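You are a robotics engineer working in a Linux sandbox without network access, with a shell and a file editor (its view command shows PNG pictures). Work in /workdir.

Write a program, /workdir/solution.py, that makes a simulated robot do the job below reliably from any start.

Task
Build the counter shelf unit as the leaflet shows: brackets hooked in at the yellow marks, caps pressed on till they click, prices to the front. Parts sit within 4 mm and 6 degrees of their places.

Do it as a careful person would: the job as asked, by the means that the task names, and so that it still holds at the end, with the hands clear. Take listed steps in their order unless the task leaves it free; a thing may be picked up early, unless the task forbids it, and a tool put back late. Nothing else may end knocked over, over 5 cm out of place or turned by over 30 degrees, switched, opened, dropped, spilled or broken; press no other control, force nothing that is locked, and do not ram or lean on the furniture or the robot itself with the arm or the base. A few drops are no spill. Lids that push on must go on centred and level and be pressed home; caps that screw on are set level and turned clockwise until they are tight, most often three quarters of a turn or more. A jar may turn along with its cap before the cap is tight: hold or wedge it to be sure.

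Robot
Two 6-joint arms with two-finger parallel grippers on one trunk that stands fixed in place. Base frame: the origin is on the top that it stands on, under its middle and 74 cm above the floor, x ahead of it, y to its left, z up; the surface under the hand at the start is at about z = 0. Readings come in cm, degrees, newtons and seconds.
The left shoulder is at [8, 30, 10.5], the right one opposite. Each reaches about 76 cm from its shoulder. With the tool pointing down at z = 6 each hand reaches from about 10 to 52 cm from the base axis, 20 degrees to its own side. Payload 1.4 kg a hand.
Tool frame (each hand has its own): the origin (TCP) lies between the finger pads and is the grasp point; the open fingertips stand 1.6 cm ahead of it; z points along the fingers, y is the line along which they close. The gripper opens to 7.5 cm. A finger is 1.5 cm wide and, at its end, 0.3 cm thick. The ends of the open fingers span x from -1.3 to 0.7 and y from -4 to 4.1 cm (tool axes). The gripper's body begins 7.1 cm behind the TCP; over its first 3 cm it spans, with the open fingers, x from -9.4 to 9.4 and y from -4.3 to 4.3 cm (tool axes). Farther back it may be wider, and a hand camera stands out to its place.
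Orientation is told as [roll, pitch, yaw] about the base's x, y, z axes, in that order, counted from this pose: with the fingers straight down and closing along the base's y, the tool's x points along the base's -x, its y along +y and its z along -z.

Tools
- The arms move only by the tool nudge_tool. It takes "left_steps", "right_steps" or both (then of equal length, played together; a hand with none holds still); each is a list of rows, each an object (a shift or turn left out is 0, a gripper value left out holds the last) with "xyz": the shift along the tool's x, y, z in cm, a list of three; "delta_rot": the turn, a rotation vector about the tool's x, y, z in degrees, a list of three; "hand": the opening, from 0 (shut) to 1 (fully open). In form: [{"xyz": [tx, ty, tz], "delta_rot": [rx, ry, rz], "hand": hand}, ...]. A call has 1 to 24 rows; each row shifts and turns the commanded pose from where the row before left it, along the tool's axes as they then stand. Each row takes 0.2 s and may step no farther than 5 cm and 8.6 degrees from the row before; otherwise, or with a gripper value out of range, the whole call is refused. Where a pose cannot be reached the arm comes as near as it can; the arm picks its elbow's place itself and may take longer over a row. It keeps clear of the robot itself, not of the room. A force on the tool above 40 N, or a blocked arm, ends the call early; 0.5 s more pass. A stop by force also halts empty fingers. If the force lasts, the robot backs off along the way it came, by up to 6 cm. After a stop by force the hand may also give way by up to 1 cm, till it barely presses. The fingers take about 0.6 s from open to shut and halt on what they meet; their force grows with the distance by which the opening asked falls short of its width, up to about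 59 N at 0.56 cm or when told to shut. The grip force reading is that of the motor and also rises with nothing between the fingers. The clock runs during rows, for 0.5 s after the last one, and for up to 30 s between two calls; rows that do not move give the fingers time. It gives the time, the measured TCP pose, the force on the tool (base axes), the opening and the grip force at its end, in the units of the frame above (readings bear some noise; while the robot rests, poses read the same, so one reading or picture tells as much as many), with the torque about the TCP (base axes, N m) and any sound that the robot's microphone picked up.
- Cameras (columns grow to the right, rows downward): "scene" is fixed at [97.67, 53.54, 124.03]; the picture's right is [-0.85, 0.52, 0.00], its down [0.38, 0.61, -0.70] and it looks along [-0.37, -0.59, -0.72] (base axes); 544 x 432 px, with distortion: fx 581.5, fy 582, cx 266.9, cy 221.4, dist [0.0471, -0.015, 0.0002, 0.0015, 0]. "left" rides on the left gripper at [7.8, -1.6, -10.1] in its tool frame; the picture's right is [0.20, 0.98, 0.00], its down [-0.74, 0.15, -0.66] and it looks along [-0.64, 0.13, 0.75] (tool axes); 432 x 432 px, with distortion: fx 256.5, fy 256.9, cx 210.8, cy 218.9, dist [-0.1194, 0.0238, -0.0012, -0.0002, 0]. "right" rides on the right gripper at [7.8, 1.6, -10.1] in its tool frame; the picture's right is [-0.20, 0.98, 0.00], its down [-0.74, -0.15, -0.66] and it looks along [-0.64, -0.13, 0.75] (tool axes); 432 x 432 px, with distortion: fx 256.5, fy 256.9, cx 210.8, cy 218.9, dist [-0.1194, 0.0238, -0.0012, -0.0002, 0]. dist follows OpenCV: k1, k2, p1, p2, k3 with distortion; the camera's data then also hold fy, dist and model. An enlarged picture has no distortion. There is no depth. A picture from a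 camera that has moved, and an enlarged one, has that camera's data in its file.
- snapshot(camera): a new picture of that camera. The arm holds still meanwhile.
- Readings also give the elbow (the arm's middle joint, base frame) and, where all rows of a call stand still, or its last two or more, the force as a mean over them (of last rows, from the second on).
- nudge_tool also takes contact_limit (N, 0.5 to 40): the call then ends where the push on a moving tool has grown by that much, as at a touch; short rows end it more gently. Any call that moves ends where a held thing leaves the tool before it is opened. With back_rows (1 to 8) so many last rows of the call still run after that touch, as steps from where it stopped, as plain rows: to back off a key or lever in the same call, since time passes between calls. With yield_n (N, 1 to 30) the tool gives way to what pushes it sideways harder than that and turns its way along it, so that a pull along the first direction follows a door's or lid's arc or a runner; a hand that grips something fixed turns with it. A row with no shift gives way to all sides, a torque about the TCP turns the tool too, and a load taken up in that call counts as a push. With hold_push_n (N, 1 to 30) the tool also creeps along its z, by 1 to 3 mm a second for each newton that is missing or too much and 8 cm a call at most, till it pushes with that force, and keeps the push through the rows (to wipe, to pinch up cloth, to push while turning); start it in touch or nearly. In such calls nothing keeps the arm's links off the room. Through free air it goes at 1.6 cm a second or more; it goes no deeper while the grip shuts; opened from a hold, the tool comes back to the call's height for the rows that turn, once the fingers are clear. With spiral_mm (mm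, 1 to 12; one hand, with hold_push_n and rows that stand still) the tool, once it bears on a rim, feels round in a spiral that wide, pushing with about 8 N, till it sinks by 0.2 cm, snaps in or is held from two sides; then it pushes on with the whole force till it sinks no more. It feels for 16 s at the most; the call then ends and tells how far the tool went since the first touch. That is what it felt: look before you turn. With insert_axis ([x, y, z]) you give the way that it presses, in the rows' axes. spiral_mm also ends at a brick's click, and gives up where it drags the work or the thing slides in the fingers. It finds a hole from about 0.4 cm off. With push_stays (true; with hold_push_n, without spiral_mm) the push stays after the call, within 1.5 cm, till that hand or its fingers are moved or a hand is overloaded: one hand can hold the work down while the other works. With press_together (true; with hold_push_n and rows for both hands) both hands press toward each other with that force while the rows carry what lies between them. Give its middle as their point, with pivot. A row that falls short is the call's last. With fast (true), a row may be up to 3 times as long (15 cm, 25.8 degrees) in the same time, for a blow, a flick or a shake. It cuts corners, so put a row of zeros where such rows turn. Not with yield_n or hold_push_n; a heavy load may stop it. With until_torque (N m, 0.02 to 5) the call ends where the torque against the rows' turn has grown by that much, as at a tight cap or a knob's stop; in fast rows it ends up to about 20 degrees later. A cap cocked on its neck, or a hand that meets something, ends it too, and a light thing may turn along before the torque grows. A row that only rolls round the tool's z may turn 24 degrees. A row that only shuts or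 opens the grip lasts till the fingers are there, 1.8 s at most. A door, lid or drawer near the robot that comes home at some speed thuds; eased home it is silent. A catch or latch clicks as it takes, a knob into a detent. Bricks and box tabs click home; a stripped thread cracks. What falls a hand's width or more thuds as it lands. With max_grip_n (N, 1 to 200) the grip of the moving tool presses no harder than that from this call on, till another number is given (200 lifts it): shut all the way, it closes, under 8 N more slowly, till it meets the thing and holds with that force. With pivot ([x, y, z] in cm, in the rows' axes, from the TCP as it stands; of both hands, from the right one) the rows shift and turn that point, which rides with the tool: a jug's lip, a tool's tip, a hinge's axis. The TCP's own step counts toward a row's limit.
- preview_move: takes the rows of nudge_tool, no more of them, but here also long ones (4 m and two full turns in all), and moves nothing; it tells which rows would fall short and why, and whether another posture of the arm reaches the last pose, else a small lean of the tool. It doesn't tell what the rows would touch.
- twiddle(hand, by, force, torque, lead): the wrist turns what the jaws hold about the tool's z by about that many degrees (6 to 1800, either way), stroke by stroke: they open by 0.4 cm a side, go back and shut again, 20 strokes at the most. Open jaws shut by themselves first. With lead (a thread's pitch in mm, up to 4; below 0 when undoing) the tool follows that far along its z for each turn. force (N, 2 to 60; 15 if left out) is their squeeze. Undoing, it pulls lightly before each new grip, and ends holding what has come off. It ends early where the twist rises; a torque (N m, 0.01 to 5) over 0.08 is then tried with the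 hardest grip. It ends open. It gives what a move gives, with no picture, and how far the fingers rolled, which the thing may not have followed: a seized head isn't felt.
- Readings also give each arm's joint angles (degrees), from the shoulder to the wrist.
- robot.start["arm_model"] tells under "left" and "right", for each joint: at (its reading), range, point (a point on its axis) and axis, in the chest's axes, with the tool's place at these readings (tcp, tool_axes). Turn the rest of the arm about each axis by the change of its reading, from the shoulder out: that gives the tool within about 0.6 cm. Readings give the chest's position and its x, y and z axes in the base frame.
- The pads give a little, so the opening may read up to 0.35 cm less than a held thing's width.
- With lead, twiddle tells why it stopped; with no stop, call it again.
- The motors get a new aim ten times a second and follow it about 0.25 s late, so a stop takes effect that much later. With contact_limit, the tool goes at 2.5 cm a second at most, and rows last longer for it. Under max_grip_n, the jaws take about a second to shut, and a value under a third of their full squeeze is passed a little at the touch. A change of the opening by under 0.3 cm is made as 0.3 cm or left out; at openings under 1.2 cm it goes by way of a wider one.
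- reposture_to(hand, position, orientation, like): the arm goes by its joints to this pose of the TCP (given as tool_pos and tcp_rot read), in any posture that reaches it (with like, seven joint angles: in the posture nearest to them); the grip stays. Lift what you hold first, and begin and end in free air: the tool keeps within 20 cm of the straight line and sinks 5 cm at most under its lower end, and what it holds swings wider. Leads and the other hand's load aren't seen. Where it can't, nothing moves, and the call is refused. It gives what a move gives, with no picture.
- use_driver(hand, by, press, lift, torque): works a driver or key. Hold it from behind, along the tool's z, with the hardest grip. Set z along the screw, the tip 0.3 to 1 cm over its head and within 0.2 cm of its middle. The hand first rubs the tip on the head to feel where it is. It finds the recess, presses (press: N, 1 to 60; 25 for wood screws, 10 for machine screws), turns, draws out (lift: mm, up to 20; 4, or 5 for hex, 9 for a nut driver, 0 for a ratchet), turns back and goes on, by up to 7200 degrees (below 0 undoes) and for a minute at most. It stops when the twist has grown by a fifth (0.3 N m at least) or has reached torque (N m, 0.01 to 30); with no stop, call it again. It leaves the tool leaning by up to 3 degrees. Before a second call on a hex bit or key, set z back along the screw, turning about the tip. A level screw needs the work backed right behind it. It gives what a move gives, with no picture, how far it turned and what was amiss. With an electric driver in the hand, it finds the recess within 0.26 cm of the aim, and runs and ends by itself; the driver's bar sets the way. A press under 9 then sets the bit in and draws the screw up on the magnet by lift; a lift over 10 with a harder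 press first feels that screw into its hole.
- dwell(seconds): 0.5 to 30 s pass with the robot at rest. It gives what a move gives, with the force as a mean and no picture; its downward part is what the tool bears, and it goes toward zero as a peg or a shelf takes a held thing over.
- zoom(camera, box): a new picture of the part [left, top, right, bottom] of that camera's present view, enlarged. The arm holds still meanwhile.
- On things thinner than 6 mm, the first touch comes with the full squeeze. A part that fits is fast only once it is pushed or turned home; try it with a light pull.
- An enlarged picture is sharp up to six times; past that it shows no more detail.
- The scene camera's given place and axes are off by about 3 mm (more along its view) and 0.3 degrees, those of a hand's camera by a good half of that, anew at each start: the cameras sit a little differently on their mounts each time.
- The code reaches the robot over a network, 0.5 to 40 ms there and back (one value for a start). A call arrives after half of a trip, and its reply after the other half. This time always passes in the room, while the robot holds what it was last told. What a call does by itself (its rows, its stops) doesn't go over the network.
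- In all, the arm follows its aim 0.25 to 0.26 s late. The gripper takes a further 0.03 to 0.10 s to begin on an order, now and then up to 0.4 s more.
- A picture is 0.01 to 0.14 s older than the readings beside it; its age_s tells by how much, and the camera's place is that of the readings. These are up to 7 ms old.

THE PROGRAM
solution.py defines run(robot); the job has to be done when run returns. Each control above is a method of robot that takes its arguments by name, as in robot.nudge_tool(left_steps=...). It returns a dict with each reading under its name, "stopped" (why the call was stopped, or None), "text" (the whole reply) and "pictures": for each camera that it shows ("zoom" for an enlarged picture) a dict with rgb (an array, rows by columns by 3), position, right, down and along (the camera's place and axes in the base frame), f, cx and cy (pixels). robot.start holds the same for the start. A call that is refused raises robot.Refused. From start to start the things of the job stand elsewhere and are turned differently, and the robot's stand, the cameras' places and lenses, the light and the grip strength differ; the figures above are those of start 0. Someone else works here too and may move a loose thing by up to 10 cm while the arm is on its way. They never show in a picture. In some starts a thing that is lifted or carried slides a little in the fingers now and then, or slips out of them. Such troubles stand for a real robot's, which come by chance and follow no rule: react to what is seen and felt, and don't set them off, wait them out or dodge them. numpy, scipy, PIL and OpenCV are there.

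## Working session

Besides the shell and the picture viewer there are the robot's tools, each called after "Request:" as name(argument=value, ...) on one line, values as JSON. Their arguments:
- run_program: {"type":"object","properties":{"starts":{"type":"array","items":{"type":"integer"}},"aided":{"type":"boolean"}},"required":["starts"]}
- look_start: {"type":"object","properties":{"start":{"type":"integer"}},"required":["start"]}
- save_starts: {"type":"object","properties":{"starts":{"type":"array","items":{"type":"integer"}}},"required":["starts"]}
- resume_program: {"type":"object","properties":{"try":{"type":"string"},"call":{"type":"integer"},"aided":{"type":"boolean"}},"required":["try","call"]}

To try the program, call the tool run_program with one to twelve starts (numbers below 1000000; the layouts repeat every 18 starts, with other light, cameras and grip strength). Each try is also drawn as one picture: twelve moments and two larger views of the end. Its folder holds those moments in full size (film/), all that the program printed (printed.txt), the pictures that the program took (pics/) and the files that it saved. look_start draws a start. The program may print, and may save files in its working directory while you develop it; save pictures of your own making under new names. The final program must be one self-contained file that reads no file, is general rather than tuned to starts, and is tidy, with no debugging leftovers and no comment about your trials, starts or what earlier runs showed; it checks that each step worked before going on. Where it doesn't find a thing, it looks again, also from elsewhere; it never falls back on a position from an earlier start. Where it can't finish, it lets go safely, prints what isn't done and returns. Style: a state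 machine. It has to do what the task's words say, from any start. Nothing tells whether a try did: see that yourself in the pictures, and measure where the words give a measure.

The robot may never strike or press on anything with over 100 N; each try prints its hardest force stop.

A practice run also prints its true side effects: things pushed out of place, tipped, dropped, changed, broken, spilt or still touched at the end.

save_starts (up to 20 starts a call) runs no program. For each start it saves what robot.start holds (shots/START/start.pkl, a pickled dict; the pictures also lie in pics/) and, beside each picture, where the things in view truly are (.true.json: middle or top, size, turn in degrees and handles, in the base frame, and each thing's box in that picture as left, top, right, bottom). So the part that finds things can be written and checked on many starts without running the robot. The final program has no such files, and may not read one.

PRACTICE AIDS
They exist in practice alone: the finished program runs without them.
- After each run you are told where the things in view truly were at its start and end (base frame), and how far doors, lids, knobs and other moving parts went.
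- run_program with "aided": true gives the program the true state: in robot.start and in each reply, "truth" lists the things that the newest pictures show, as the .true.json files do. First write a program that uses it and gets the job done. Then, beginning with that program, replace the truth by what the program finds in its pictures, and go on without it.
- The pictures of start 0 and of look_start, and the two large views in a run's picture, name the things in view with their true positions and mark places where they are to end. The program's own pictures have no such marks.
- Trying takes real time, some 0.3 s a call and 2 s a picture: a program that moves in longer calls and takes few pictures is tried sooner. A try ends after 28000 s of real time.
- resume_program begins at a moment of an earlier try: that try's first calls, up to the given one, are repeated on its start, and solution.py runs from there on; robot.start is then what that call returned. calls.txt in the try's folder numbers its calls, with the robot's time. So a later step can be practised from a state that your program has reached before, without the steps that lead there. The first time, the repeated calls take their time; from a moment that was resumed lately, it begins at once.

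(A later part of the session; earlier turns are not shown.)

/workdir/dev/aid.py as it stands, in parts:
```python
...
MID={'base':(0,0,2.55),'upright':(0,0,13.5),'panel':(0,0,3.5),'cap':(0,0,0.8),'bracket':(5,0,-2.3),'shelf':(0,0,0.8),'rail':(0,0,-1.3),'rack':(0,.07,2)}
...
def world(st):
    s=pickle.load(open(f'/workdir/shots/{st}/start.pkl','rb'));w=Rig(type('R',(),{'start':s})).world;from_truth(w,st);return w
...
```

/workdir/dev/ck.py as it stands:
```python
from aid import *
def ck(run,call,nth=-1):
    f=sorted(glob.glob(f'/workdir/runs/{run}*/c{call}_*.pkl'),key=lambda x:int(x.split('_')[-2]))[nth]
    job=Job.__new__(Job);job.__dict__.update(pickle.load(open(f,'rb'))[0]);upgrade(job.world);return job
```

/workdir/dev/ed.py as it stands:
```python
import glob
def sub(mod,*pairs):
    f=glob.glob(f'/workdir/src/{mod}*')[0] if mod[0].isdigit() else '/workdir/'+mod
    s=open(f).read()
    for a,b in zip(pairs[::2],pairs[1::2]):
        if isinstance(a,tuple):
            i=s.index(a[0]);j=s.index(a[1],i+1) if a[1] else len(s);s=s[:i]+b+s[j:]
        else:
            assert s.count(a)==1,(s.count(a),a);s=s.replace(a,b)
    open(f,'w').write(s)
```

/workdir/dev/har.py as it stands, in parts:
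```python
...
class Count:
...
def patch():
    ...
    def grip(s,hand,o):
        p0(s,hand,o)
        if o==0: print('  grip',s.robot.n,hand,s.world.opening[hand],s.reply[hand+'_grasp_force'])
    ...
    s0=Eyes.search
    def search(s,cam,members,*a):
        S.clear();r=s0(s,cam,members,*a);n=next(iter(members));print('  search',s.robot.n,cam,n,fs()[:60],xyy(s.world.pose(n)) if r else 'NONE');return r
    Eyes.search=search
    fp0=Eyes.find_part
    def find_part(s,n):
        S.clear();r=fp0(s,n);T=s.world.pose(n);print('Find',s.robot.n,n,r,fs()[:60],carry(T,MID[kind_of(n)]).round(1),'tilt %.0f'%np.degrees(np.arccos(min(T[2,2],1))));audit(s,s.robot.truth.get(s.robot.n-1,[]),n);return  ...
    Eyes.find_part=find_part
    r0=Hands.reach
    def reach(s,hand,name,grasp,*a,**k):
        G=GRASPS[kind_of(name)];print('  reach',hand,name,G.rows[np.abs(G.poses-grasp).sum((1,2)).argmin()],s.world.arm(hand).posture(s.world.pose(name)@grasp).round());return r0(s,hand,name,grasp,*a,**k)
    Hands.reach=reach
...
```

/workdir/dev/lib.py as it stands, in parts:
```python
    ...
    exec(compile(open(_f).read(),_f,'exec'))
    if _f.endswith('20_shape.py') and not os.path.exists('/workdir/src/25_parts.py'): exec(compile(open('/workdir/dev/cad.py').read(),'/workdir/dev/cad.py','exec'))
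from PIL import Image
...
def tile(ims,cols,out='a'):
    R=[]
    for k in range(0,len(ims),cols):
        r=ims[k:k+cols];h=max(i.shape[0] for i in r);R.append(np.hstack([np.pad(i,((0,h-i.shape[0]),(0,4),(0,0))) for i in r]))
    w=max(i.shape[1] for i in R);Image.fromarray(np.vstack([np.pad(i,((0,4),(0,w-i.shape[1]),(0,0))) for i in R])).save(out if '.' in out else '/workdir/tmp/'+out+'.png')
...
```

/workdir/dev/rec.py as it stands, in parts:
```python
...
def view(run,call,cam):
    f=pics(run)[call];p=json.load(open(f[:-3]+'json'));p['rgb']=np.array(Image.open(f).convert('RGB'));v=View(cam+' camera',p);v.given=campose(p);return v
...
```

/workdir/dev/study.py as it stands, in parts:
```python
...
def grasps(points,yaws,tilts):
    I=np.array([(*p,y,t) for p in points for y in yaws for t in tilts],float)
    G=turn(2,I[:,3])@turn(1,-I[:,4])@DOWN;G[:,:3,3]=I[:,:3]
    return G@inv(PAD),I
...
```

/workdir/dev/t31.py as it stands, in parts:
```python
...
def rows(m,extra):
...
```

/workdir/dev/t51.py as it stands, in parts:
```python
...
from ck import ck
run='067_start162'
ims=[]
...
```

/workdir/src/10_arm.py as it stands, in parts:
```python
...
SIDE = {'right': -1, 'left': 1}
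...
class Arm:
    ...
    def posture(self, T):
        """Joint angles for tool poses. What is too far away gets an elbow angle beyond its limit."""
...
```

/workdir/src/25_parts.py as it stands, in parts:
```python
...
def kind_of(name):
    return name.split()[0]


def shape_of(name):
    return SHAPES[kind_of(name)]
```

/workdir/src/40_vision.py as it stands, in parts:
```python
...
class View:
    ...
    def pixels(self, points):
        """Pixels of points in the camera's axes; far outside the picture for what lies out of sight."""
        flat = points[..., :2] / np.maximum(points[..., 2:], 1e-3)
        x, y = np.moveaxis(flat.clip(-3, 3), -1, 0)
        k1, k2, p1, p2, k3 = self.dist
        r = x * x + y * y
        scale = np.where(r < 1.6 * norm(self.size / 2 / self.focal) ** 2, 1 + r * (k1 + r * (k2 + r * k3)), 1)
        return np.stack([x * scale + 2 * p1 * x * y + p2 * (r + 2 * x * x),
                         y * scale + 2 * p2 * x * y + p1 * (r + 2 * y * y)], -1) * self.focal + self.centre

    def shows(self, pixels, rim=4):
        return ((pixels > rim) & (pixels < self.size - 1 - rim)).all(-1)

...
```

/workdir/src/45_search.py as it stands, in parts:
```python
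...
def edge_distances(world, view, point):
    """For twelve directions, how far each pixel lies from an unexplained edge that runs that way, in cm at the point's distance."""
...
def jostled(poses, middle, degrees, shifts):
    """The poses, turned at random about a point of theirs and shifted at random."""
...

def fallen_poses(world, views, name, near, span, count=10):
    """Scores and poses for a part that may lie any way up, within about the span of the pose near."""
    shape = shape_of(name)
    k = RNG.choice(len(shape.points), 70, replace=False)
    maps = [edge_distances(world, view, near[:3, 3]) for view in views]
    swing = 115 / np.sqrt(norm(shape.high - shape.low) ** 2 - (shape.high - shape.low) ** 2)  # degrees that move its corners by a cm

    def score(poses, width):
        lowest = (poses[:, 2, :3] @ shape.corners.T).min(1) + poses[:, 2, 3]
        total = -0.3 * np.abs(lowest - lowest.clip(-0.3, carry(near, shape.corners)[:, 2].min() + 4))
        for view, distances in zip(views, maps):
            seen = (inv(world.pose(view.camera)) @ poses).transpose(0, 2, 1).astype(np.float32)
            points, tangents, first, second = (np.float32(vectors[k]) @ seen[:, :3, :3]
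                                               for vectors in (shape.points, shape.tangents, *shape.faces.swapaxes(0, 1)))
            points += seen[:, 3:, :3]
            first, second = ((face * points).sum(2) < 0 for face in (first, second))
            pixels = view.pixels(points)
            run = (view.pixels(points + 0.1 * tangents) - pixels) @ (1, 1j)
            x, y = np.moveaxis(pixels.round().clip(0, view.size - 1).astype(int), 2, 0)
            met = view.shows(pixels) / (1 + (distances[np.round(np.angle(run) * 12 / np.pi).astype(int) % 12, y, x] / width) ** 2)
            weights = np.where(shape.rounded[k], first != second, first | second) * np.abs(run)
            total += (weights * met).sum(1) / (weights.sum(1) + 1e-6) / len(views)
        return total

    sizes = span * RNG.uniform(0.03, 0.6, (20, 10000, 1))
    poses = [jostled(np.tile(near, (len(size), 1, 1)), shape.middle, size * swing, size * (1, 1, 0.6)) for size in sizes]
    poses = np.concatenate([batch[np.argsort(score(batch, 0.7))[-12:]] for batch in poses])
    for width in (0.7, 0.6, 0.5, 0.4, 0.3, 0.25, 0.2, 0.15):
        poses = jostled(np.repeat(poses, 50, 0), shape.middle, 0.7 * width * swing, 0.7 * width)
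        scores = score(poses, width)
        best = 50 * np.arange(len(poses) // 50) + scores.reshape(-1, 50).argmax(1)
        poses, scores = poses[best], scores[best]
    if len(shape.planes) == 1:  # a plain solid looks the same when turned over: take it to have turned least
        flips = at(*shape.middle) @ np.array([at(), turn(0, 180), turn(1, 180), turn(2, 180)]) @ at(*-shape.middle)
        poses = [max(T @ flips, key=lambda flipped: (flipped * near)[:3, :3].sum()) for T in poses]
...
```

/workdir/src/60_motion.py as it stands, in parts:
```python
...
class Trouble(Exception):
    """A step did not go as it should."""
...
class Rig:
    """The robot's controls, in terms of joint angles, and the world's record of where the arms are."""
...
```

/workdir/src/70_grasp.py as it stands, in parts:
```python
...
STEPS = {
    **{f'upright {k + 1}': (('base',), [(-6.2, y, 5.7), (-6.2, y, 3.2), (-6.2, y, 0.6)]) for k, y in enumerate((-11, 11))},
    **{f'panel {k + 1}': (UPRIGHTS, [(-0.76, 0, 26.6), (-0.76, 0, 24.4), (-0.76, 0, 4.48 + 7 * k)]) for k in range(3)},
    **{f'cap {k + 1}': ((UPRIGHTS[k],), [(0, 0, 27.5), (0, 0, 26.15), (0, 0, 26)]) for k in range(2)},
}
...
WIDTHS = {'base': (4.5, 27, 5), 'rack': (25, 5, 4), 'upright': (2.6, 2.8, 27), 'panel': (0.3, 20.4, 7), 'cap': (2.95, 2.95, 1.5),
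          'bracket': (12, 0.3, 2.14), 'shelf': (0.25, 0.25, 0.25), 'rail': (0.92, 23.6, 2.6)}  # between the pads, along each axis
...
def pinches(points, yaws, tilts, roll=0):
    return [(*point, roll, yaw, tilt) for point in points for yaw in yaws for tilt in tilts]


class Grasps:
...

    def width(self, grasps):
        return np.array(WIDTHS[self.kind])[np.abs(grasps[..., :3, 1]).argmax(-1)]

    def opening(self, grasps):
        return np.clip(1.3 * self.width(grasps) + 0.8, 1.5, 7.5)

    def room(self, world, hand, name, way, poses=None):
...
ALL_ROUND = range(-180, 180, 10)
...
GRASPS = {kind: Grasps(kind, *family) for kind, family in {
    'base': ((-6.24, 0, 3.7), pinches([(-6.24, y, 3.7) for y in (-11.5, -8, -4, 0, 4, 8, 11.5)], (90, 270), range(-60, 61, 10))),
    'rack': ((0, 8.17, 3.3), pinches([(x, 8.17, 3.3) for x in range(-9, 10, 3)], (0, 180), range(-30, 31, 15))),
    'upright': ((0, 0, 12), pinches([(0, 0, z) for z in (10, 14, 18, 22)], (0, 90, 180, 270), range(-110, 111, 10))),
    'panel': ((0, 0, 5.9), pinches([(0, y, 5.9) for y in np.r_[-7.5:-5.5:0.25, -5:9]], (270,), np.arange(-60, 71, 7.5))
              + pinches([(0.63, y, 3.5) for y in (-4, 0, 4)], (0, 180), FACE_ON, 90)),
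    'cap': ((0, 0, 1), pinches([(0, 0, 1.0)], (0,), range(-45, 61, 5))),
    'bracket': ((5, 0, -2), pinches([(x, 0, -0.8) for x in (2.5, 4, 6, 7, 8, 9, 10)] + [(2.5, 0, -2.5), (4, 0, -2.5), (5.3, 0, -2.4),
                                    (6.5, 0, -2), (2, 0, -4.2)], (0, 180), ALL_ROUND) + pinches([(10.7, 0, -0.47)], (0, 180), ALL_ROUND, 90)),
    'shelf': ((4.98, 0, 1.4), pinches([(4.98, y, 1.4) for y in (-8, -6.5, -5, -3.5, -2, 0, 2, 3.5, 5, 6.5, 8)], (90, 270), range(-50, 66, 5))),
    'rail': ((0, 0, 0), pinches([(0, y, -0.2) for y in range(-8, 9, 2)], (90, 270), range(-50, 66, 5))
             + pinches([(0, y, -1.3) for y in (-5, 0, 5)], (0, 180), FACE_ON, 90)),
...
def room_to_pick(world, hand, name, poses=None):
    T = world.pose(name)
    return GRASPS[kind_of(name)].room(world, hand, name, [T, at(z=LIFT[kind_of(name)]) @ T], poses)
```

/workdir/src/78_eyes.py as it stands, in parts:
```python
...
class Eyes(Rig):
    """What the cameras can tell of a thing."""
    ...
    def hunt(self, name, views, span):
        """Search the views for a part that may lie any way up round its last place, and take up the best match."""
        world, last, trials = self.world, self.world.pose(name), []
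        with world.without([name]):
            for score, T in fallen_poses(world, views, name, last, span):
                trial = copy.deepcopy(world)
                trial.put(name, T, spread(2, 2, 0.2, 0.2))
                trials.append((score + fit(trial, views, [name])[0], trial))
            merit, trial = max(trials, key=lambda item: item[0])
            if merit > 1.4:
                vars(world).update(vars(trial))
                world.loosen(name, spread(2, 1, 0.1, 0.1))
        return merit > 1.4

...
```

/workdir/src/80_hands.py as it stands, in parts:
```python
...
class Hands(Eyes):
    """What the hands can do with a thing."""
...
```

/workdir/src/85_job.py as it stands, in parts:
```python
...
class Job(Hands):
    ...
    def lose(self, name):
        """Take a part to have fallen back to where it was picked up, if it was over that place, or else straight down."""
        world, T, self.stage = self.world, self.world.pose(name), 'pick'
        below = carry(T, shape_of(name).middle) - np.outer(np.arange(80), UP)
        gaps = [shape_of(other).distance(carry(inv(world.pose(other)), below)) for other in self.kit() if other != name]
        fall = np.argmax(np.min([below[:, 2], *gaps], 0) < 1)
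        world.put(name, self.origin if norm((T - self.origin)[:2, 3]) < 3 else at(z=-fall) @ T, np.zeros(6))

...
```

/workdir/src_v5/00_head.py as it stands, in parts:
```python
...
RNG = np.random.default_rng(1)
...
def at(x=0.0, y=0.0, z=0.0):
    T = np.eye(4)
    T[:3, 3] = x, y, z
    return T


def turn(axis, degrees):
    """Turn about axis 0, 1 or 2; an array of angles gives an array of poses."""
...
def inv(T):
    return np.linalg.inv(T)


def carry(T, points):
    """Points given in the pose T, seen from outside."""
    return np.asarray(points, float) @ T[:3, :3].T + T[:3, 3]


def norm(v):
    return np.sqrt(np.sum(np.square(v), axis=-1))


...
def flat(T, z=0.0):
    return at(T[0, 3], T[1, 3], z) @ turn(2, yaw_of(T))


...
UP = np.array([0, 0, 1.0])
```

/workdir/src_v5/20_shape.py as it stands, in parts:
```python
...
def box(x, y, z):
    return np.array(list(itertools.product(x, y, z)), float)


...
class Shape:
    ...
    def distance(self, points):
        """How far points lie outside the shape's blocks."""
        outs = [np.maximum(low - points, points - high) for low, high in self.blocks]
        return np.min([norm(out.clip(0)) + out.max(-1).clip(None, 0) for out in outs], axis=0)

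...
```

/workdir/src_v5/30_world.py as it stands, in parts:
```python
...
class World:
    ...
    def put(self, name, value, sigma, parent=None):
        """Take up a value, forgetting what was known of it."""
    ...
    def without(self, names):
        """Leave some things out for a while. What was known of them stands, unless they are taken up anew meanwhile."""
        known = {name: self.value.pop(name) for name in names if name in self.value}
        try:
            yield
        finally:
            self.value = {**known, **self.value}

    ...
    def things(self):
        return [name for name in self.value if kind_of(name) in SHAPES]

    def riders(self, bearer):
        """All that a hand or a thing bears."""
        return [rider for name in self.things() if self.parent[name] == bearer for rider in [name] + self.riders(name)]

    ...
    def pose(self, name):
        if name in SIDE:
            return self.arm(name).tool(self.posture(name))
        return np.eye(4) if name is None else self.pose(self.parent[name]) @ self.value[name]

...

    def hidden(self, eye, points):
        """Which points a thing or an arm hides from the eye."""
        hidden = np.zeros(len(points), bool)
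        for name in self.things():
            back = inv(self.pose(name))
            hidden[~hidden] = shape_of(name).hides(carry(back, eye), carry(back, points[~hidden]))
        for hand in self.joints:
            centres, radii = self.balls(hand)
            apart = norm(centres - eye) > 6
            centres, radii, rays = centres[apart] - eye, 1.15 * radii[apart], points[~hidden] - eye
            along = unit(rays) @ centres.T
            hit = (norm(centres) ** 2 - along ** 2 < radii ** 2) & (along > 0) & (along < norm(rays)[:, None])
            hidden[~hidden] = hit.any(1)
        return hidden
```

```bash
cd /workdir; cat dev/t43.py; ls runs/*/d0*.pkl | wc -l; grep -h "^Drop" runs/*/log.txt | cut -c1-110 | head -50; cat src/60_motion.py
```

```text
import pickle,numpy as np
O=sorted(sum([pickle.load(open(f'/workdir/tmp/hunt{k}.pkl','rb')) for k in(0,1)],[]),key=lambda x:x[0])
for n,R in O:
    b=R[1:][(R[1:,0]+R[1:,1]).argmax()];f=lambda r:'%.2f %.2f %.2f %.2f e%.1f t%.0f'%tuple(r)
    print(n,'|',f(R[0])[5:],'|',f(b))
18
Drop 193 bracket 1 h3.9 [ 46.  -20.6   3.5] [([46.1, -20.7, 3.9], 88.0, 5)]
Drop 214 shelf 1 h4.1 [ 36.8 -44.3   2.3] [([35.9, -44.3, 2.3], -179.0, 0)]
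Drop 235 panel 3 h7.0 [47.5 -3.5  3.9] [([47.6, -3.3, 3.9], -177.0, 5)]
Drop 262 upright 1 h8.4 [48.4 13.6 13.9] [([48.6, 13.6, 13.9], 93.0, 0)]
Drop 354 panel 1 h8.5 [ 46.7 -12.3   3.9] [([46.6, -12.3, 3.9], -178.0, 0)]
Drop 376 bracket 2 h3.7 [ 46.1 -39.8   3.5] [([45.5, -39.9, 4.3], 90.0, 1)]
Drop 401 cap 1 h2.9 [ 45.2 -26.5   1.2] [([45.4, -26.4, 1.3], -68.0, 0)]
Drop 427 shelf 2 h3.7 [ 36.7 -71.9   2.2] [([36.5, -71.7, 2.3], -179.0, 0)]
Drop 449 bracket 4 h4.7 [ 46.1 -48.6   3.5] [([45.4, -50.1, 3.2], -147.0, 95), ([45.5, -39.9, 4.3], 90.0, 1)]
Drop 508 panel 3 h7.2 [ 45.4 -19.1   3.9] [([45.4, -19.1, 3.9], -177.0, 0)]
Drop 531 bracket 1 h5.2 [ 41.  -35.6   3.5] [([41.5, -35.6, 3.9], 89.0, 5)]
Drop 555 cap 2 h3.0 [ 34.4 -31.3   1.2] [([33.6, -31.2, 1.1], -77.0, 15)]
Drop 578 bracket 3 h4.6 [ 41.1 -44.1   3.5] [([41.3, -43.3, 3.8], 58.0, 54), ([41.5, -35.6, 3.9], 89.0, 5)]
Drop 602 rail 2 h4.3 [44.3 -6.   1.7] [([44.6, -5.9, 2.7], -177.0, 45)]
Drop 591 rail 1 h3.8 [ 46.4 -13.1   1.7] [([46.3, -12.8, 1.7], -174.0, 0)]
Drop 615 bracket 1 h3.5 [ 42.  -40.2   3.5] [([42.0, -40.2, 3.5], 87.0, 0)]
Drop 640 bracket 3 h4.6 [ 41.4 -48.8   3.5] [([41.2, -48.5, 3.9], 84.0, 6)]
Drop 680 cap 1 h3.4 [ 40.4 -30.3   1. ] [([40.3, -29.9, 1.3], 87.0, 0)]


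# ---------------------------------------------------------------- moving and looking

FRICTION = np.array([0.2, 0.1, 0.1, 0.2, 0.3, 0.28])  # degrees that a joint trails its order
LOAD_FRICTION = np.array([0, 0.07, 0.075, 0.27, 0.1, 0])  # and more for each N m that it bears
COMPLIANCE = np.degrees(0.01 / np.array([80, 80, 80, 12, 12, 12]))  # degrees per N cm
MOST_STRAIN = 17  # a joint that is held back by much more than this counts as blocked
MOST_LAG = 3.5  # in free air a joint never stays this far behind
SHAKE = np.array([1, 1, -1, 1, -1, 1])


class Trouble(Exception):
    """A step did not go as it should."""


def read_joints(reply, hand):
    """The joint readings, sharpened by the finer reading of the tool's place."""
    j, s = reply[hand + '_joint angles'], -SIDE[hand]
    q = np.array([s * j[0], j[1], j[3], j[4], s * (j[5] - 90), s * j[6]])
    places = RECKONED[hand].tool(q + np.r_[np.zeros((1, 6)), np.eye(6)])[:, :3, 3]
    slopes = places[1:] - places[0]
    return q + slopes @ np.linalg.solve(slopes.T @ slopes + 0.1 * np.eye(3), reply[hand + '_tool_pos'] - places[0])


def row_lengths(postures, hand):
    """The steps between postures, as shares of what one row may do."""
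    steps = np.diff(RECKONED[hand].tool(postures), axis=0)
    turns = np.degrees(norm(steps[:, :3, :3].reshape(-1, 9)) / np.sqrt(2))
    return np.maximum.reduce([norm(steps[:, :3, 3]) / 4, turns / 8.4, np.abs(np.diff(postures, axis=0)).max(1) / 10])


def strained(arm, poses, force):
    """The postures to order, so that the tool in each of these poses pushes with that force."""
    q = arm.posture(poses)
    work = arm.tool(q[:, None] + np.r_[np.zeros((1, 6)), np.eye(6)])[..., :3, 3] @ force
    return q + COMPLIANCE * np.degrees(work[:, 1:] - work[:, :1])


def force_at(point, force):
    return np.r_[np.cross(point, force), force]


class Rig:
    """The robot's controls, in terms of joint angles, and the world's record of where the arms are."""

    def __init__(self, robot):
        self.world = world = World()
        self.robot, self.order, self.clicked = robot, {}, False
        self.sag, self.push = dict.fromkeys(SIDE, np.zeros(6)), dict.fromkeys(SIDE, np.zeros(6))
        scene = robot.start['pictures']['scene']
        world.put('scene camera', axes_pose(*(scene[k] for k in ('position', 'right', 'down', 'along'))), spread(0.3, 0.3, 0.3, 0.6))
        self.lens = {camera: View(camera + ' camera', picture) for camera, picture in robot.start['pictures'].items()}
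        for hand, arm in RECKONED.items():
            world.put(hand + ' foot', arm.foot, np.array([0.25, 1, 0, 1.2, 0.6, 0.4]))
            world.put(hand + ' zeros', np.zeros(6), ZEROS_SPREAD)
            world.put(hand + ' bend', BEND, BEND_SPREAD)
            world.put(hand + ' play', np.zeros(6), np.zeros(6))
            world.put(hand + ' camera', HAND_CAMERA[hand], spread(0.2, 0.2, 0.15, 0.25), hand)
            for x, z in ((40, 11), (25, 5), (35, 25)):  # an arm's readings are set true for the tool pointing down ahead of it
                world.joints[hand] = arm.posture(at(x, arm.foot[1, 3], z) @ DOWN)
                world.observe(hand, (x, arm.foot[1, 3], z), 0.12)
            world.loosen(hand + ' play', PLAY)
            world.joints[hand] = self.order[hand] = read_joints(robot.start, hand)
        self.take(robot.start)

    def take(self, reply):
        self.reply = reply
        for hand in SIDE:
            q = read_joints(reply, hand)
            self.world.fade(hand + ' play', np.exp(-np.abs(q - self.world.joints[hand]).max() / 25), PLAY)
            self.world.joints[hand], self.world.opening[hand] = q, reply[hand + '_opening']
        return reply

    def call(self, control, **arguments):
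        try:
            reply = getattr(self.robot, control)(**arguments)
        except self.robot.Refused as refusal:
            raise Trouble(f'{control} was refused: {refusal}') from refusal
        self.clicked |= any(line.startswith('heard') and ('snap' in line or 'click' in line) for line in reply['text'].splitlines())
        return reply

    def anchor(self, hand, q):
        """Order a posture close by outright, so that the rows after it count from a known pose."""
        T, s = RECKONED[hand].tool(q), -SIDE[hand]
        angles = Rotation.from_matrix((T @ DOWN)[:3, :3]).as_euler('xyz', degrees=True)
        like = np.array([s * q[0], q[1], 0, q[2], q[3], s * q[4] + 90, s * q[5]])
        with contextlib.suppress(Trouble):
            self.take(self.call('reposture_to', hand=hand, position=T[:3, 3].tolist(), orientation=angles.tolist(), like=like.tolist()))
            self.order[hand] = q

    def send(self, hand, rows):
        reply = self.take(self.call('nudge_tool', **{hand + '_steps': rows}))
        if reply['stopped'] or 'out of reach' in reply['text']:
            self.order[hand], self.push[hand] = self.world.joints[hand], np.zeros(6)
            self.anchor(hand, self.world.joints[hand] + self.sag[hand])
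            raise Trouble(f'the {hand} arm stopped: {reply["stopped"] or "out of reach"}')

    def play(self, hand, postures):
        """Order the postures, one row for each unless the step is too long for a row."""
        postures = np.vstack([self.order[hand], np.clip(postures, LOW + 0.3, HIGH - 0.3)])
        counts = row_lengths(postures, hand).astype(int) + 1
        postures = np.concatenate([np.linspace(a, b, n + 1)[1:] for a, b, n in zip(postures, postures[1:], counts)])
        for batch in np.array_split(postures, -(-len(postures) // 24)):
            poses = RECKONED[hand].tool(np.vstack([self.order[hand], batch]))
            steps = [unscrew(inv(a) @ b).tolist() for a, b in zip(poses, poses[1:])]
            self.order[hand] = batch[-1]
            self.send(hand, [{'delta_rot': step[:3], 'xyz': step[3:]} for step in steps])

    def follow(self, hand, rows, pushes, shake):
        """Take the arm through postures, one a row, each with its push (torque about the origin, force).

        Each joint is ordered ahead by its sag, its friction and its load; shaking keeps it from sticking.
        """
        world, last, orders = self.world, self.world.joints[hand], []
        for q, push in zip(map(world.arm(hand).off_stops, rows), pushes):
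            poses = world.arm(hand).links(q)
            aim = q - world.give(hand, q - world.give(hand, q))
            friction = FRICTION + LOAD_FRICTION * np.abs(weight_torques(poses))
            for name in world.riders(hand):
                push = push + force_at(carry(poses[6] @ world.value[name], shape_of(name).middle), WEIGHTS[kind_of(name)] * UP)
            strain = COMPLIANCE * np.degrees(push @ joint_twists(poses))
            rest = aim + self.sag[hand] + strain / max(np.abs(strain).max() / MOST_STRAIN, 1)
            orders.append(rest + friction * (np.tanh((aim - last) / 0.04) + shake * SHAKE * (-1) ** len(orders)))
            last = aim
        self.push[hand] = pushes[-1]
        self.play(hand, orders + [orders[-1], rest])
        return last - world.joints[hand]

    def drive(self, hand, path, pace=0.9, space=None, push=np.zeros(6), shake=0.0):
        """Take the arm along a path of postures, slowly where the space is tight, building up a push on the way."""
        path = [self.world.posture(hand), *path]
        fine = np.concatenate([np.linspace(a, b, int(np.abs(b - a).max()) + 2) for a, b in zip(path, path[1:])])
        if space:
            pace = pace * (space.clearance(fine[1:], 4) / 4).clip(0.2)
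        count = np.r_[0, np.cumsum(row_lengths(fine, hand) / pace + 1e-9)]
        times = np.linspace(0, count[-1], int(count[-1]) + 2)[1:]
        rows = np.stack([np.interp(times, count, column) for column in fine.T], 1)
        lacking = np.maximum(1 - np.arange(1, len(rows) + 1) / min(len(rows), 4), 0)
        return self.follow(hand, rows, push - np.outer(lacking, push - self.push[hand]), shake)

    def glide(self, hand, T, pace=0.25, **options):
        """Move the tool straight to T."""
        path = self.world.arm(hand).posture(np.array([between(self.world.pose(hand), T, share) for share in np.linspace(0.1, 1, 10)]))
        if joint_margin(path).min() < -4:
            raise Trouble(f'the {hand} arm cannot reach')
        return self.drive(hand, path, pace, **options)

    def relax(self, hand):
        """Stop pushing."""
        if self.push[hand].any() or np.abs(self.order[hand] - self.world.joints[hand]).max() > MOST_LAG:
            self.glide(hand, self.world.pose(hand))

    def learn_sag(self, hand, lag, gain):
        """Take up how far the arm fell short in what should be free air."""
        if np.abs(lag).max() > MOST_LAG:
            self.relax(hand)
            raise Trouble(f'something holds the {hand} arm back')
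        self.sag[hand] = (self.sag[hand] + gain * lag.clip(-1, 1)).clip(-1.5, 1.5)

    def settle(self, hand, T, points=((0, 0, 0),), within=0.1):
        """In free air, bring the tool to T, till these points of it are that close to their places."""
        for gain in (0.7, 0.5, 0.4, 0.4, 0.3, 0.3):
            if norm(carry(T, points) - carry(self.world.pose(hand), points)).max() < within:
                break
            self.learn_sag(hand, self.glide(hand, T), gain)

    def travel(self, hand, q):
        """Go to the posture q round whatever is in the way."""
        space, start = Space(self.world, hand), self.world.posture(hand)
        path = space.route(start, q, 2.5) or space.route(start, q, 1.2) or space.route(start, q, 0.3)
        if not path:
            raise Trouble(f'the {hand} arm has no clear way')
        self.anchor(hand, self.order[hand])
        self.learn_sag(hand, self.drive(hand, path[1:], space=space), 0.7)

    def grip(self, hand, opening):
        if abs(opening - self.world.opening[hand]) > 0.25:
            self.send(hand, [{'hand': float(min(opening / 7.5, 1))}] * 3)

    def snapshot(self, camera):
        return View(camera + ' camera', self.call('snapshot', camera=camera)['pictures'][camera])

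    def zoom(self, camera, points, rim=10):
        """An enlarged view of the points."""
        lens = self.lens[camera]
        pixels = lens.pixels(carry(inv(self.world.pose(camera + ' camera')), points)).clip(0, lens.size)
        low, high = pixels.min(0) - rim, pixels.max(0) + rim
        half = lens.size / 2 * np.clip(((high - low) / lens.size).max(), 1 / 6, 0.99)
        middle = np.clip((low + high) / 2, half, lens.size - 1 - half)
        corners = [int(v) for v in np.r_[middle - half, middle + half]]
        return View(camera + ' camera', self.call('zoom', camera=camera, box=corners)['pictures']['zoom'])
```

```bash
cd /workdir; for d in runs/*_start*; do [ -f $d/log.txt ] && awk -v r=${d#runs/} '/^==/{st=$3" "$4" "$5} /^  ! .*held thing left/{print r, $2, st, $6}' $d/log.txt; done | sed "s/[][']//g; s/_start/_/" | column -c 200; for d in runs/*_start*; do [ -f $d/log.txt ] && grep -q "^== 0 survey" $d/log.txt && grep -q "rail 2" $d/log.txt && echo $d; done | wc -l
```

```text
76bash: column: command not found
```

```bash
cd /workdir; for d in runs/*_start*; do [ -f $d/log.txt ] && awk -v r=${d#runs/} '/^==/{st=$3" "$4" "$5} /^  ! .*held thing left/{printf "%s %s %s; ", r, $2, st}' $d/log.txt; done | sed "s/[][']//g; s/_start/_/g"
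```

```text
050_100 492 pick panel 1; 050_102 456 pick panel 3; 050_111 383 pick panel 1; 056_119 605 pick bracket 1; 057_138 844 hand_over shelf 1; 057_142 1118 pick rail 2; 057_144 848 pick shelf 1; 063_148 1427 hand_over rail 2; 067_162 643 offer bracket 1; 067_163 879 offer bracket 3; 067_164 888 pick bracket 4; 067_172 616 offer cap 2; 067_172 776 pick bracket 2; 
```

```bash
cd /workdir; cp -r src src_v6; cat > /tmp/e.py <<'E'
import sys;sys.path.insert(0,'/workdir/dev')
from ed import sub
sub('30','''    def hidden(self, eye, points):''','''    def distance(self, points, enough=2):
        """How far each point is from the table or the nearest thing, up to enough; below zero inside."""
        gaps = np.minimum(points[..., 2], enough)
        for name in self.things():
            shape, T = shape_of(name), self.pose(name)
            corners = carry(T, shape.extent)
            near = np.all([(points[..., k] > side.min() - enough) & (points[..., k] < side.max() + enough) for k, side in enumerate(corners.T)], 0)
            gaps[near] = np.minimum(gaps[near], shape.distance(carry(inv(T), points[near])))
        return gaps

    def hidden(self, eye, points):''')
sub('85',('        gaps = [shape_of(other).distance','        world.put(name, self.origin'),'''        with world.without([name]):
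            fall = np.argmax(world.distance(below) < 1)
''')
sub('45',('def fallen_poses','    def score'),'''def lying_poses(world, shape, near, span, count):
    """Poses at random round a point in which a shape lies on one of its sides, a broad one most often, on what is below."""
    sides = np.array([turn(1, 90), turn(0, 90), at(), turn(1, -90), turn(0, -90), turn(0, 180)])
    odds = np.tile((shape.high - shape.low) ** -1.5, 2)
    poses = turn(2, RNG.uniform(0, 360, count)) @ sides[RNG.choice(6, count, p=odds / odds.sum())] @ at(*-shape.middle)
    line = np.arange(-2 * span, 2 * span + 1)
    heights = np.arange(max(near[2], 0) + 5, -0.3, -0.25)
    solid = world.distance(box(near[0] + line, near[1] + line, heights)).reshape(len(line), len(line), -1) < 0.13
    shifts = (0.6 * span * RNG.normal(size=(count, 2))).clip(line[0], line[-1])
    ground = heights[solid.argmax(2)][tuple((shifts - line[0]).round().astype(int).T)]
    poses[:, :3, 3] += np.c_[near[:2] + shifts, ground + np.abs(poses[:, 2, :3]) @ (shape.high - shape.middle)]
    return poses


def fallen_poses(world, views, name, near, span, count=10):
    """Scores and poses for a part that may lie any way up, within about the span of the pose near."""
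    shape = shape_of(name)
    k = RNG.choice(len(shape.points), 70, replace=False)
    maps = [edge_distances(world, view, near[:3, 3]) for view in views]
    swing = 115 / np.sqrt(norm(shape.high - shape.low) ** 2 - (shape.high - shape.low) ** 2)  # degrees that move its corners by a cm

''',
('        lowest = (poses','        for view, distances'),'''        gaps = world.distance(np.float32(np.r_[shape.points[k], shape.bounds] @ poses[:, :3, :3].swapaxes(1, 2) + poses[:, None, :3, 3]))
        total, free = -0.15 * np.maximum(gaps.min(1) - 2 * width, 0), gaps[:, :len(k)] > -0.15 - width
''',
'met = view.shows(pixels) / (1','met = free * view.shows(pixels) / (1',
('    sizes = span *','    poses = np.concatenate([batch'),'''    sizes = RNG.uniform(0.05, 1, (10, 10000, 1))
    poses = [jostled(np.tile(near, (len(size), 1, 1)), shape.middle, size * swing, size * (1, 1, 0.6)) for size in 0.6 * span * sizes]
    lying = np.split(lying_poses(world, shape, carry(near, shape.middle), span, sizes.size), len(sizes))
    poses += [jostled(batch, shape.middle, size * swing, size * UP) for batch, size in zip(lying, 1.5 * sizes ** 2)]
''')
sub('70',("    def width(self","    def opening"),'''    def width(self, grasps):
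        axis = np.abs(grasps[..., :3, 1]).argmax(-1)
        across_heel = (self.kind == 'bracket') & (axis == 2) & (grasps[..., 0, 3] < 5)
        return np.array(WIDTHS[self.kind])[axis] + 3.06 * across_heel

''',
"(0, 180), ALL_ROUND) + pinches([(10.7, 0, -0.47)], (0, 180), ALL_ROUND, 90)),",
"""(0, 180), ALL_ROUND) + pinches([(10.7, 0, -0.47)], (0, 180), ALL_ROUND, 90)
                + pinches([(1, -0.63, -2.6), (10.7, -0.63, -0.47)], (0,), range(-40, 41, 10), 90)
                + pinches([(1, 0.63, -2.6), (10.7, 0.63, -0.47)], (0,), range(140, 221, 10), 90)),""".replace('(0,), range','(0, 180), range'))
E
python /tmp/e.py
cat > dev/t52.py <<'E'
from rec import *
from ck import ck
job=ck('067_start172',1047);w=job.world;G=GRASPS['bracket'];print(len(G.rows))
def rooms(w,n):
    G=GRASPS[kind_of(n)]
    for h in SIDE:
        r=room_to_pick(w,h,n)[0];print(h,[(G.rows[k].tolist(),round(float(r[k]),2)) for k in np.argsort(-r)[:3]])
rooms(w,job.todo[0])
run='067_start162';j0=ck(run,644);j0.lose('bracket 1');job=ck(run,652);w=job.world;w.put('bracket 1',j0.world.pose('bracket 1'),np.zeros(6))
print(carry(w.pose('bracket 1'),MID['bracket']))
t=time.time();print(job.hunt('bracket 1',[view(run,651,'scene'),view(run,652,'right')],8),carry(w.pose('bracket 1'),MID['bracket']),w.pose('bracket 1')[2,:3],time.time()-t)
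rooms(w,'bracket 1')
E
python dev/t52.py; sed -n '/^FINGER/,/^def arm_balls/p' src/10_arm.py
```

```text
842
right [([10.7, 0.63, -0.47, 90.0, 180.0, 200.0], 0.5), ([10.7, 0.63, -0.47, 90.0, 180.0, 210.0], 0.49), ([10.7, 0.63, -0.47, 90.0, 180.0, 220.0], 0.49)]
left [([4.0, 0.0, -2.5, 0.0, 0.0, -170.0], -2.54), ([2.5, 0.0, -0.8, 0.0, 0.0, 90.0], -2.54), ([6.5, 0.0, -2.0, 0.0, 0.0, 150.0], -2.54)]
[41.66  0.34  4.42]
True [38.11  5.58  0.1 ] [-0.    1.    0.01] 40.49426341056824
right [([10.7, 0.63, -0.47, 90.0, 0.0, 200.0], 0.7), ([10.7, 0.63, -0.47, 90.0, 0.0, 210.0], 0.7), ([1.0, 0.63, -2.6, 90.0, 0.0, 220.0], 0.49)]
left [([10.7, 0.63, -0.47, 90.0, 180.0, 180.0], 0.74), ([10.7, 0.63, -0.47, 90.0, 0.0, 180.0], 0.74), ([10.7, 0.63, -0.47, 90.0, 180.0, 190.0], 0.71)]
FINGER = np.r_[[(0.3, 0.15, 1.3, 0.35), (-0.25, 0.15, 1.3, 0.35), (0.3, 0.3, 0.5, 0.42), (-0.75, 0.3, 0.5, 0.42)],
               beads((0.2, 0.45, -0.5), (-1.4, 0.45, -0.5), 0.55, 3), beads((0, 0.7, -1.8), (-2.2, 0.7, -1.8), 0.75, 3),
               beads((-0.2, 1.1, -3.6), (-3.7, 1.1, -3.6), 1.05, 3), beads((-0.4, 1.5, -5.6), (-8.4, 1.5, -6.3), 1.25, 5)]


def arm_balls(hand, opening):
```

```bash
cd /workdir; diff -rq src src_v6; sed -n '/^def lying_poses/,/^def is_turned/p' src/45_search.py; python -m cProfile -s tottime dev/t52.py 2>&1 | grep -A14 tottime | cut -c1-130
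```

```text
Files src/30_world.py and src_v6/30_world.py differ
Files src/45_search.py and src_v6/45_search.py differ
Files src/70_grasp.py and src_v6/70_grasp.py differ
Files src/85_job.py and src_v6/85_job.py differ
def lying_poses(world, shape, near, span, count):
    """Poses at random round a point in which a shape lies on one of its sides, a broad one most often, on what is below."""
    sides = np.array([turn(1, 90), turn(0, 90), at(), turn(1, -90), turn(0, -90), turn(0, 180)])
    odds = np.tile((shape.high - shape.low) ** -1.5, 2)
    poses = turn(2, RNG.uniform(0, 360, count)) @ sides[RNG.choice(6, count, p=odds / odds.sum())] @ at(*-shape.middle)
    line = np.arange(-2 * span, 2 * span + 1)
    heights = np.arange(max(near[2], 0) + 5, -0.3, -0.25)
    solid = world.distance(box(near[0] + line, near[1] + line, heights)).reshape(len(line), len(line), -1) < 0.13
    shifts = (0.6 * span * RNG.normal(size=(count, 2))).clip(line[0], line[-1])
    ground = heights[solid.argmax(2)][tuple((shifts - line[0]).round().astype(int).T)]
    poses[:, :3, 3] += np.c_[near[:2] + shifts, ground + np.abs(poses[:, 2, :3]) @ (shape.high - shape.middle)]
    return poses


def fallen_poses(world, views, name, near, span, count=10):
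    """Scores and poses for a part that may lie any way up, within about the span of the pose near."""
    shape = shape_of(name)
    k = RNG.choice(len(shape.points), 70, replace=False)
    maps = [edge_distances(world, view, near[:3, 3]) for view in views]
    swing = 115 / np.sqrt(norm(shape.high - shape.low) ** 2 - (shape.high - shape.low) ** 2)  # degrees that move its corners by a cm

    def score(poses, width):
        gaps = world.distance(np.float32(np.r_[shape.points[k], shape.bounds] @ poses[:, :3, :3].swapaxes(1, 2) + poses[:, None, :3, 3]))
        total, free = -0.15 * np.maximum(gaps.min(1) - 2 * width, 0), gaps[:, :len(k)] > -0.15 - width
        for view, distances in zip(views, maps):
            seen = (inv(world.pose(view.camera)) @ poses).transpose(0, 2, 1).astype(np.float32)
            points, tangents, first, second = (np.float32(vectors[k]) @ seen[:, :3, :3]
                                               for vectors in (shape.points, shape.tangents, *shape.faces.swapaxes(0, 1)))
            points += seen[:, 3:, :3]
            first, second = ((face * points).sum(2) < 0 for face in (first, second))
            pixels = view.pixels(points)
            run = (view.pixels(points + 0.1 * tangents) - pixels) @ (1, 1j)
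            x, y = np.moveaxis(pixels.round().clip(0, view.size - 1).astype(int), 2, 0)
            met = free * view.shows(pixels) / (1 + (distances[np.round(np.angle(run) * 12 / np.pi).astype(int) % 12, y, x] / width) ** 2)
            weights = np.where(shape.rounded[k], first != second, first | second) * np.abs(run)
            total += (weights * met).sum(1) / (weights.sum(1) + 1e-6) / len(views)
        return total

    sizes = RNG.uniform(0.05, 1, (10, 10000, 1))
    poses = [jostled(np.tile(near, (len(size), 1, 1)), shape.middle, size * swing, size * (1, 1, 0.6)) for size in 0.6 * span * sizes]
    lying = np.split(lying_poses(world, shape, carry(near, shape.middle), span, sizes.size), len(sizes))
    poses += [jostled(batch, shape.middle, size * swing, size * UP) for batch, size in zip(lying, 1.5 * sizes ** 2)]
    poses = np.concatenate([batch[np.argsort(score(batch, 0.7))[-12:]] for batch in poses])
    for width in (0.7, 0.6, 0.5, 0.4, 0.3, 0.25, 0.2, 0.15):
        poses = jostled(np.repeat(poses, 50, 0), shape.middle, 0.7 * width * swing, 0.7 * width)
        scores = score(poses, width)
        best = 50 * np.arange(len(poses) // 50) + scores.reshape(-1, 50).argmax(1)
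        poses, scores = poses[best], scores[best]
    if len(shape.planes) == 1:  # a plain solid looks the same when turned over: take it to have turned least
        flips = at(*shape.middle) @ np.array([at(), turn(0, 180), turn(1, 180), turn(2, 180)]) @ at(*-shape.middle)
        poses = [max(T @ flips, key=lambda flipped: (flipped * near)[:3, :3].sum()) for T in poses]
    return distinct(zip(scores, poses), name, count, 1)


def is_turned_over(world, view, name):
   ncalls  tottime  percall  cumtime  percall filename:lineno(function)
      839   18.793    0.022   20.646    0.025 40_vision.py:18(pixels)
       30   12.505    0.417   19.914    0.664 30_world.py:135(distance)
       28   10.077    0.360   61.059    2.181 45_search.py:137(score)
    92048    7.773    0.000    7.773    0.000 {method 'reduce' of 'numpy.ufunc' objects}
      280    2.909    0.010    2.909    0.010 45_search.py:142(<genexpr>)
      168    2.576    0.015    4.674    0.028 45_search.py:145(<genexpr>)
    59215    2.187    0.000    3.074    0.000 _index_tricks_impl.py:344(__getitem__)
    43662    1.802    0.000    3.028    0.000 function_base.py:26(linspace)
     4048    1.670    0.000    6.176    0.002 20_shape.py:61(distance)
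      913    1.536    0.002    1.539    0.002 shape_base.py:380(stack)
    31056    1.345    0.000    1.345    0.000 _methods.py:98(_clip)
    10476    0.791    0.000    0.919    0.000 00_head.py:51(carry)
      838    0.556    0.001    0.556    0.001 {method 'read' of '_io.BufferedReader' objects}
    16479    0.542    0.000    1.826    0.000 00_head.py:56(norm)
```

```bash
cd /workdir; cat > /tmp/e.py <<'E'
import sys;sys.path.insert(0,'/workdir/dev')
from ed import sub
sub('40','''        flat = points[..., :2] / np.maximum(points[..., 2:], 1e-3)
        x, y = np.moveaxis(flat.clip(-3, 3), -1, 0)
''','''        rays = (points[..., :2] / np.maximum(points[..., 2:], 1e-3)).clip(-3, 3)
        if not self.dist.any():
            return rays * self.focal + self.centre
        x, y = np.moveaxis(rays, -1, 0)
''')
sub('dev/har.py','''    r0=Hands.reach
''','''    h0=Eyes.hunt
    def hunt(s,n,views,span,*a):
        pickle.dump(dict(w=s.world,name=n,span=span,n=s.robot.n,cams=[v.camera.split()[0] for v in views],truth=s.robot.truth.get(s.robot.n-1,[])+s.robot.truth.get(s.robot.n,[])),open('h%04d.pkl'%s.robot.n,'wb'))
        return h0(s,n,views,span,*a)
    Eyes.hunt=hunt
    r0=Hands.reach
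''')
E
python /tmp/e.py
cat >> dev/drops.py <<'E'
def tumbles(names=None,p=1.,seed=None):
    """emulate a slip-out while carrying, once for each named part"""
    d0=Rig.drive;S={}
    def drive(s,hand,path,*a,**k):
        if sys._getframe(1).f_code.co_name=='travel' and s.world.riders(hand):
            if not S: S['rng']=np.random.default_rng(int(1e4*abs(s.world.pose('rack')[0,3])) if seed is None else seed);S['left']=[n for n in names or STEPS if S['rng'].random()<p];print('will drop',S['left'])
            if s.todo[0] in S['left']:
                S['left'].remove(s.todo[0]);P=[s.world.posture(hand),*path]
                fine=np.concatenate([np.linspace(a,b,int(np.abs(b-a).max())+2) for a,b in zip(P,P[1:])]);f=S['rng'].uniform(.1,1)
                d0(s,hand,fine[1:int(f*len(fine))+2],*a,**k);n=s.todo[0];T=s.world.pose(n)
                s.grip(hand,s.world.opening[hand]+1.3)
                if kind_of(n)!='upright': s.grip(hand,0)
                raise Trouble('emulated slip at %s'%carry(T,shape_of(n).middle).round())
        return d0(s,hand,path,*a,**k)
    Rig.drive=drive
E
./sol "resume=('067_start162',644),quiet=True,stop=lambda j,s:j.todo[0]=='bracket 2',first=one" "def one(j):
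    j.todo[:]=['bracket 1','shelf 1']
    OPT['stop']=lambda j,s:len(j.todo)<2"
```

```text
(no output)
```

Request:
resume_program(try="067_start162", call=644, aided=true)

```text
start 162: the program ran to its end; ended at 1163 s after 105 calls; force stops 0; side effects: none; picture: runs/068_start162/film.png
truly, at the start (base frame, cm): shelf unit base middle [32.8, -36.5, 2.6], turned 90.0 degrees; slotted upright middle [43.5, -1.8, 13.9], turned 90.0 degrees; slotted upright middle [33.5, -1.8, 13.9], turned 90.0 degrees; back panel middle [41.5, -18.9, 3.9], turned 180.0 degrees; back panel middle [41.5, -15.6, 3.9], turned 180.0 degrees; back panel middle [41.5, -12.3, 3.9], turned 180.0 degrees; shelf bracket middle [50.9, -48.2, 3.5], turned 90.0 degrees; shelf bracket middle [50.9, -44.0, 3.5], turned 90.0 degrees; small shelf middle [41.5, -71.7, 2.3], turned 180.0 degrees; price rail middle [41.5, -9.0, 1.7], turned -180.0 degrees; shelf bracket middle [50.9, -39.8, 3.5], turned 90.0 degrees; shelf bracket middle [50.9, -35.6, 3.5], turned 90.0 degrees; small shelf middle [41.5, -59.3, 2.3], turned -180.0 degrees; price rail middle [41.5, -5.8, 1.7], turned -180.0 degrees; post cap middle [52.5, -31.6, 1.3], turned 1.0 degrees; post cap middle [47.6, -26.4, 1.3], turned -16.0 degrees
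truly, at the end (base frame, cm): shelf unit base middle [19.0, -0.5, 2.6], turned 89.0 degrees; slotted upright middle [12.8, -11.5, 14.1], turned 89.0 degrees; slotted upright middle [12.9, 10.5, 14.1], turned 89.0 degrees; back panel middle [12.1, -0.4, 22.6], turned -90.0 degrees; back panel middle [12.1, -0.5, 15.6], turned -91.0 degrees; back panel middle [12.0, -0.5, 8.6], turned -91.0 degrees; shelf bracket middle [50.9, -48.2, 3.5], turned 90.0 degrees; shelf bracket middle [50.9, -44.0, 3.5], turned 90.0 degrees; small shelf middle [41.5, -71.7, 2.3], turned 180.0 degrees; price rail middle [48.5, -8.2, 1.7], turned -180.0 degrees; shelf bracket middle [50.9, -39.8, 3.5], turned 90.0 degrees; shelf bracket middle [19.1, -11.5, 8.5], turned 89.0 degrees; small shelf middle [41.5, -59.3, 2.3], turned -180.0 degrees; price rail middle [48.5, -5.0, 1.7], turned -180.0 degrees; post cap middle [12.9, 10.5, 27.4], turned 167.0 degrees; post cap middle [12.9, -11.5, 27.4], turned -16.0 degrees
```

```bash
cd /workdir; cat lg tr | head -30; grep -v "^    " runs/068_start162/log.txt | cut -c1-150 | head -50
```

```text
#!/bin/bash
# usage: lg [run]  prints the log
d=$(ls -d /workdir/runs/${1}* | tail -1); echo $d; cut -c1-220 $d/log.txt
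#!/bin/bash
# usage: tr run  prints troubles
for d in /workdir/runs/${1}*; do echo "## $(basename $d)"; awk '/^==/{s=$2" "$4" "$5} /^[a-zA-Z]/||/^  !/||/search/{ if(!/search/||s!~/^0 /) if (!/heard: snap/) print s": "$0}' $d/log.txt | tr -d "[]'" | cut -c1-${3:-170} | head -n ${2:-25}; done
resumed /workdir/runs/067_start162/c644_69_recover.pkl 962.4 962.4
== 644 recover ['bracket 1'] t962 cpu3
Truth 647 bracket 1 in None off by [ 3.6 -5.1  4.2] at [38.0, 5.4, 0.2] tilt 90
Find 651 bracket 1 True 43 83 72 66 60 99 64 66 50 55 95 [38.9  5.9  1.6] tilt 90
Truth 651 bracket 1 in None off by [0.9 0.5 1.4] at [38.0, 5.4, 0.2] tilt 90
== 651 pick ['bracket 1'] t974 cpu44
  reach left bracket 1 [ 10.7    0.63  -0.47  90.   180.   180.  ] [-53.  26.  95.  58.  -2.  85.]
Truth 660 bracket 1 in None off by [0.5 0.3 0.6] at [38.0, 5.4, 0.2] tilt 90
   gl 665 reach l err -0.05 -0.02 -0.01 | 0.29 0.04 -0.18 F [ 0.  0. -1.] 
  grip 666 left 0.0 45.3
pick: the left hand did not get the bracket 1
== 666 recover ['bracket 1'] t1037 cpu56
Find 676 bracket 1 True 98 [38.1  5.6  0.2] tilt 89
== 676 pick ['bracket 1'] t1054 cpu57
  reach left bracket 1 [ 10.7    0.63  -0.47  90.     0.   210.  ] [-54.  29.  94.  60. -31. -97.]
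   gl 687 reach l err 0.17 0.14 0.11 | 0.07 -0.21 0.35 F [ 1. -0. -0.] 
  grip 688 left 1.49 58.5
pick: the left hand did not get the bracket 1
== 688 recover ['bracket 1'] t1078 cpu70
Find 697 bracket 1 True 97 [37.8  5.6  0.1] tilt 90
Truth 697 bracket 4 in tray off by [-0.6  0.5 -0.1] at [50.9, -48.2, 3.5] tilt 0
== 697 pick ['bracket 1'] t1092 cpu72
  reach left bracket 1 [ 10.7    0.63  -0.47  90.   180.   180.  ] [-54.  26.  98.  55.  -1.  84.]
   gl 710 reach l err -0.07 -0.07 0.15 | -0.00 -0.22 -0.07 F [-0. -0.  1.] 
  grip 711 left 2.08 59.1
   gl 712 pick l err 0.02 -0.21 0.15 | -0.46 -0.15 -0.20 F [ 1. -0. -2.] 
== 712 bring ['bracket 1'] t1120 cpu81
== 714 offer ['bracket 1'] t1120 cpu81
== 728 enter ['bracket 1'] t1141 cpu85
Truth 735 shelf 2 in board off by [-0.1 -1.2 -0. ] at [41.5, -71.7, 2.3] tilt 0
Truth 735 shelf 1 in board off by [ 0.3 -1.2  0. ] at [41.5, -59.3, 2.3] tilt 0
== 735 seat ['bracket 1'] t1148 cpu86
== 744 release ['bracket 1'] t1158 cpu87
== 746 inspect ['bracket 1'] t1162 cpu87
Truth 749 shelf 2 in board off by [-2.3 -0.8 -0. ] at [41.5, -71.7, 2.3] tilt 0
Truth 749 shelf 1 in board off by [-0.8 -0.9  0. ] at [41.5, -59.3, 2.3] tilt 0
== 749 pick ['shelf 1'] t1162 cpu88
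END ['shelf 1'] []
```

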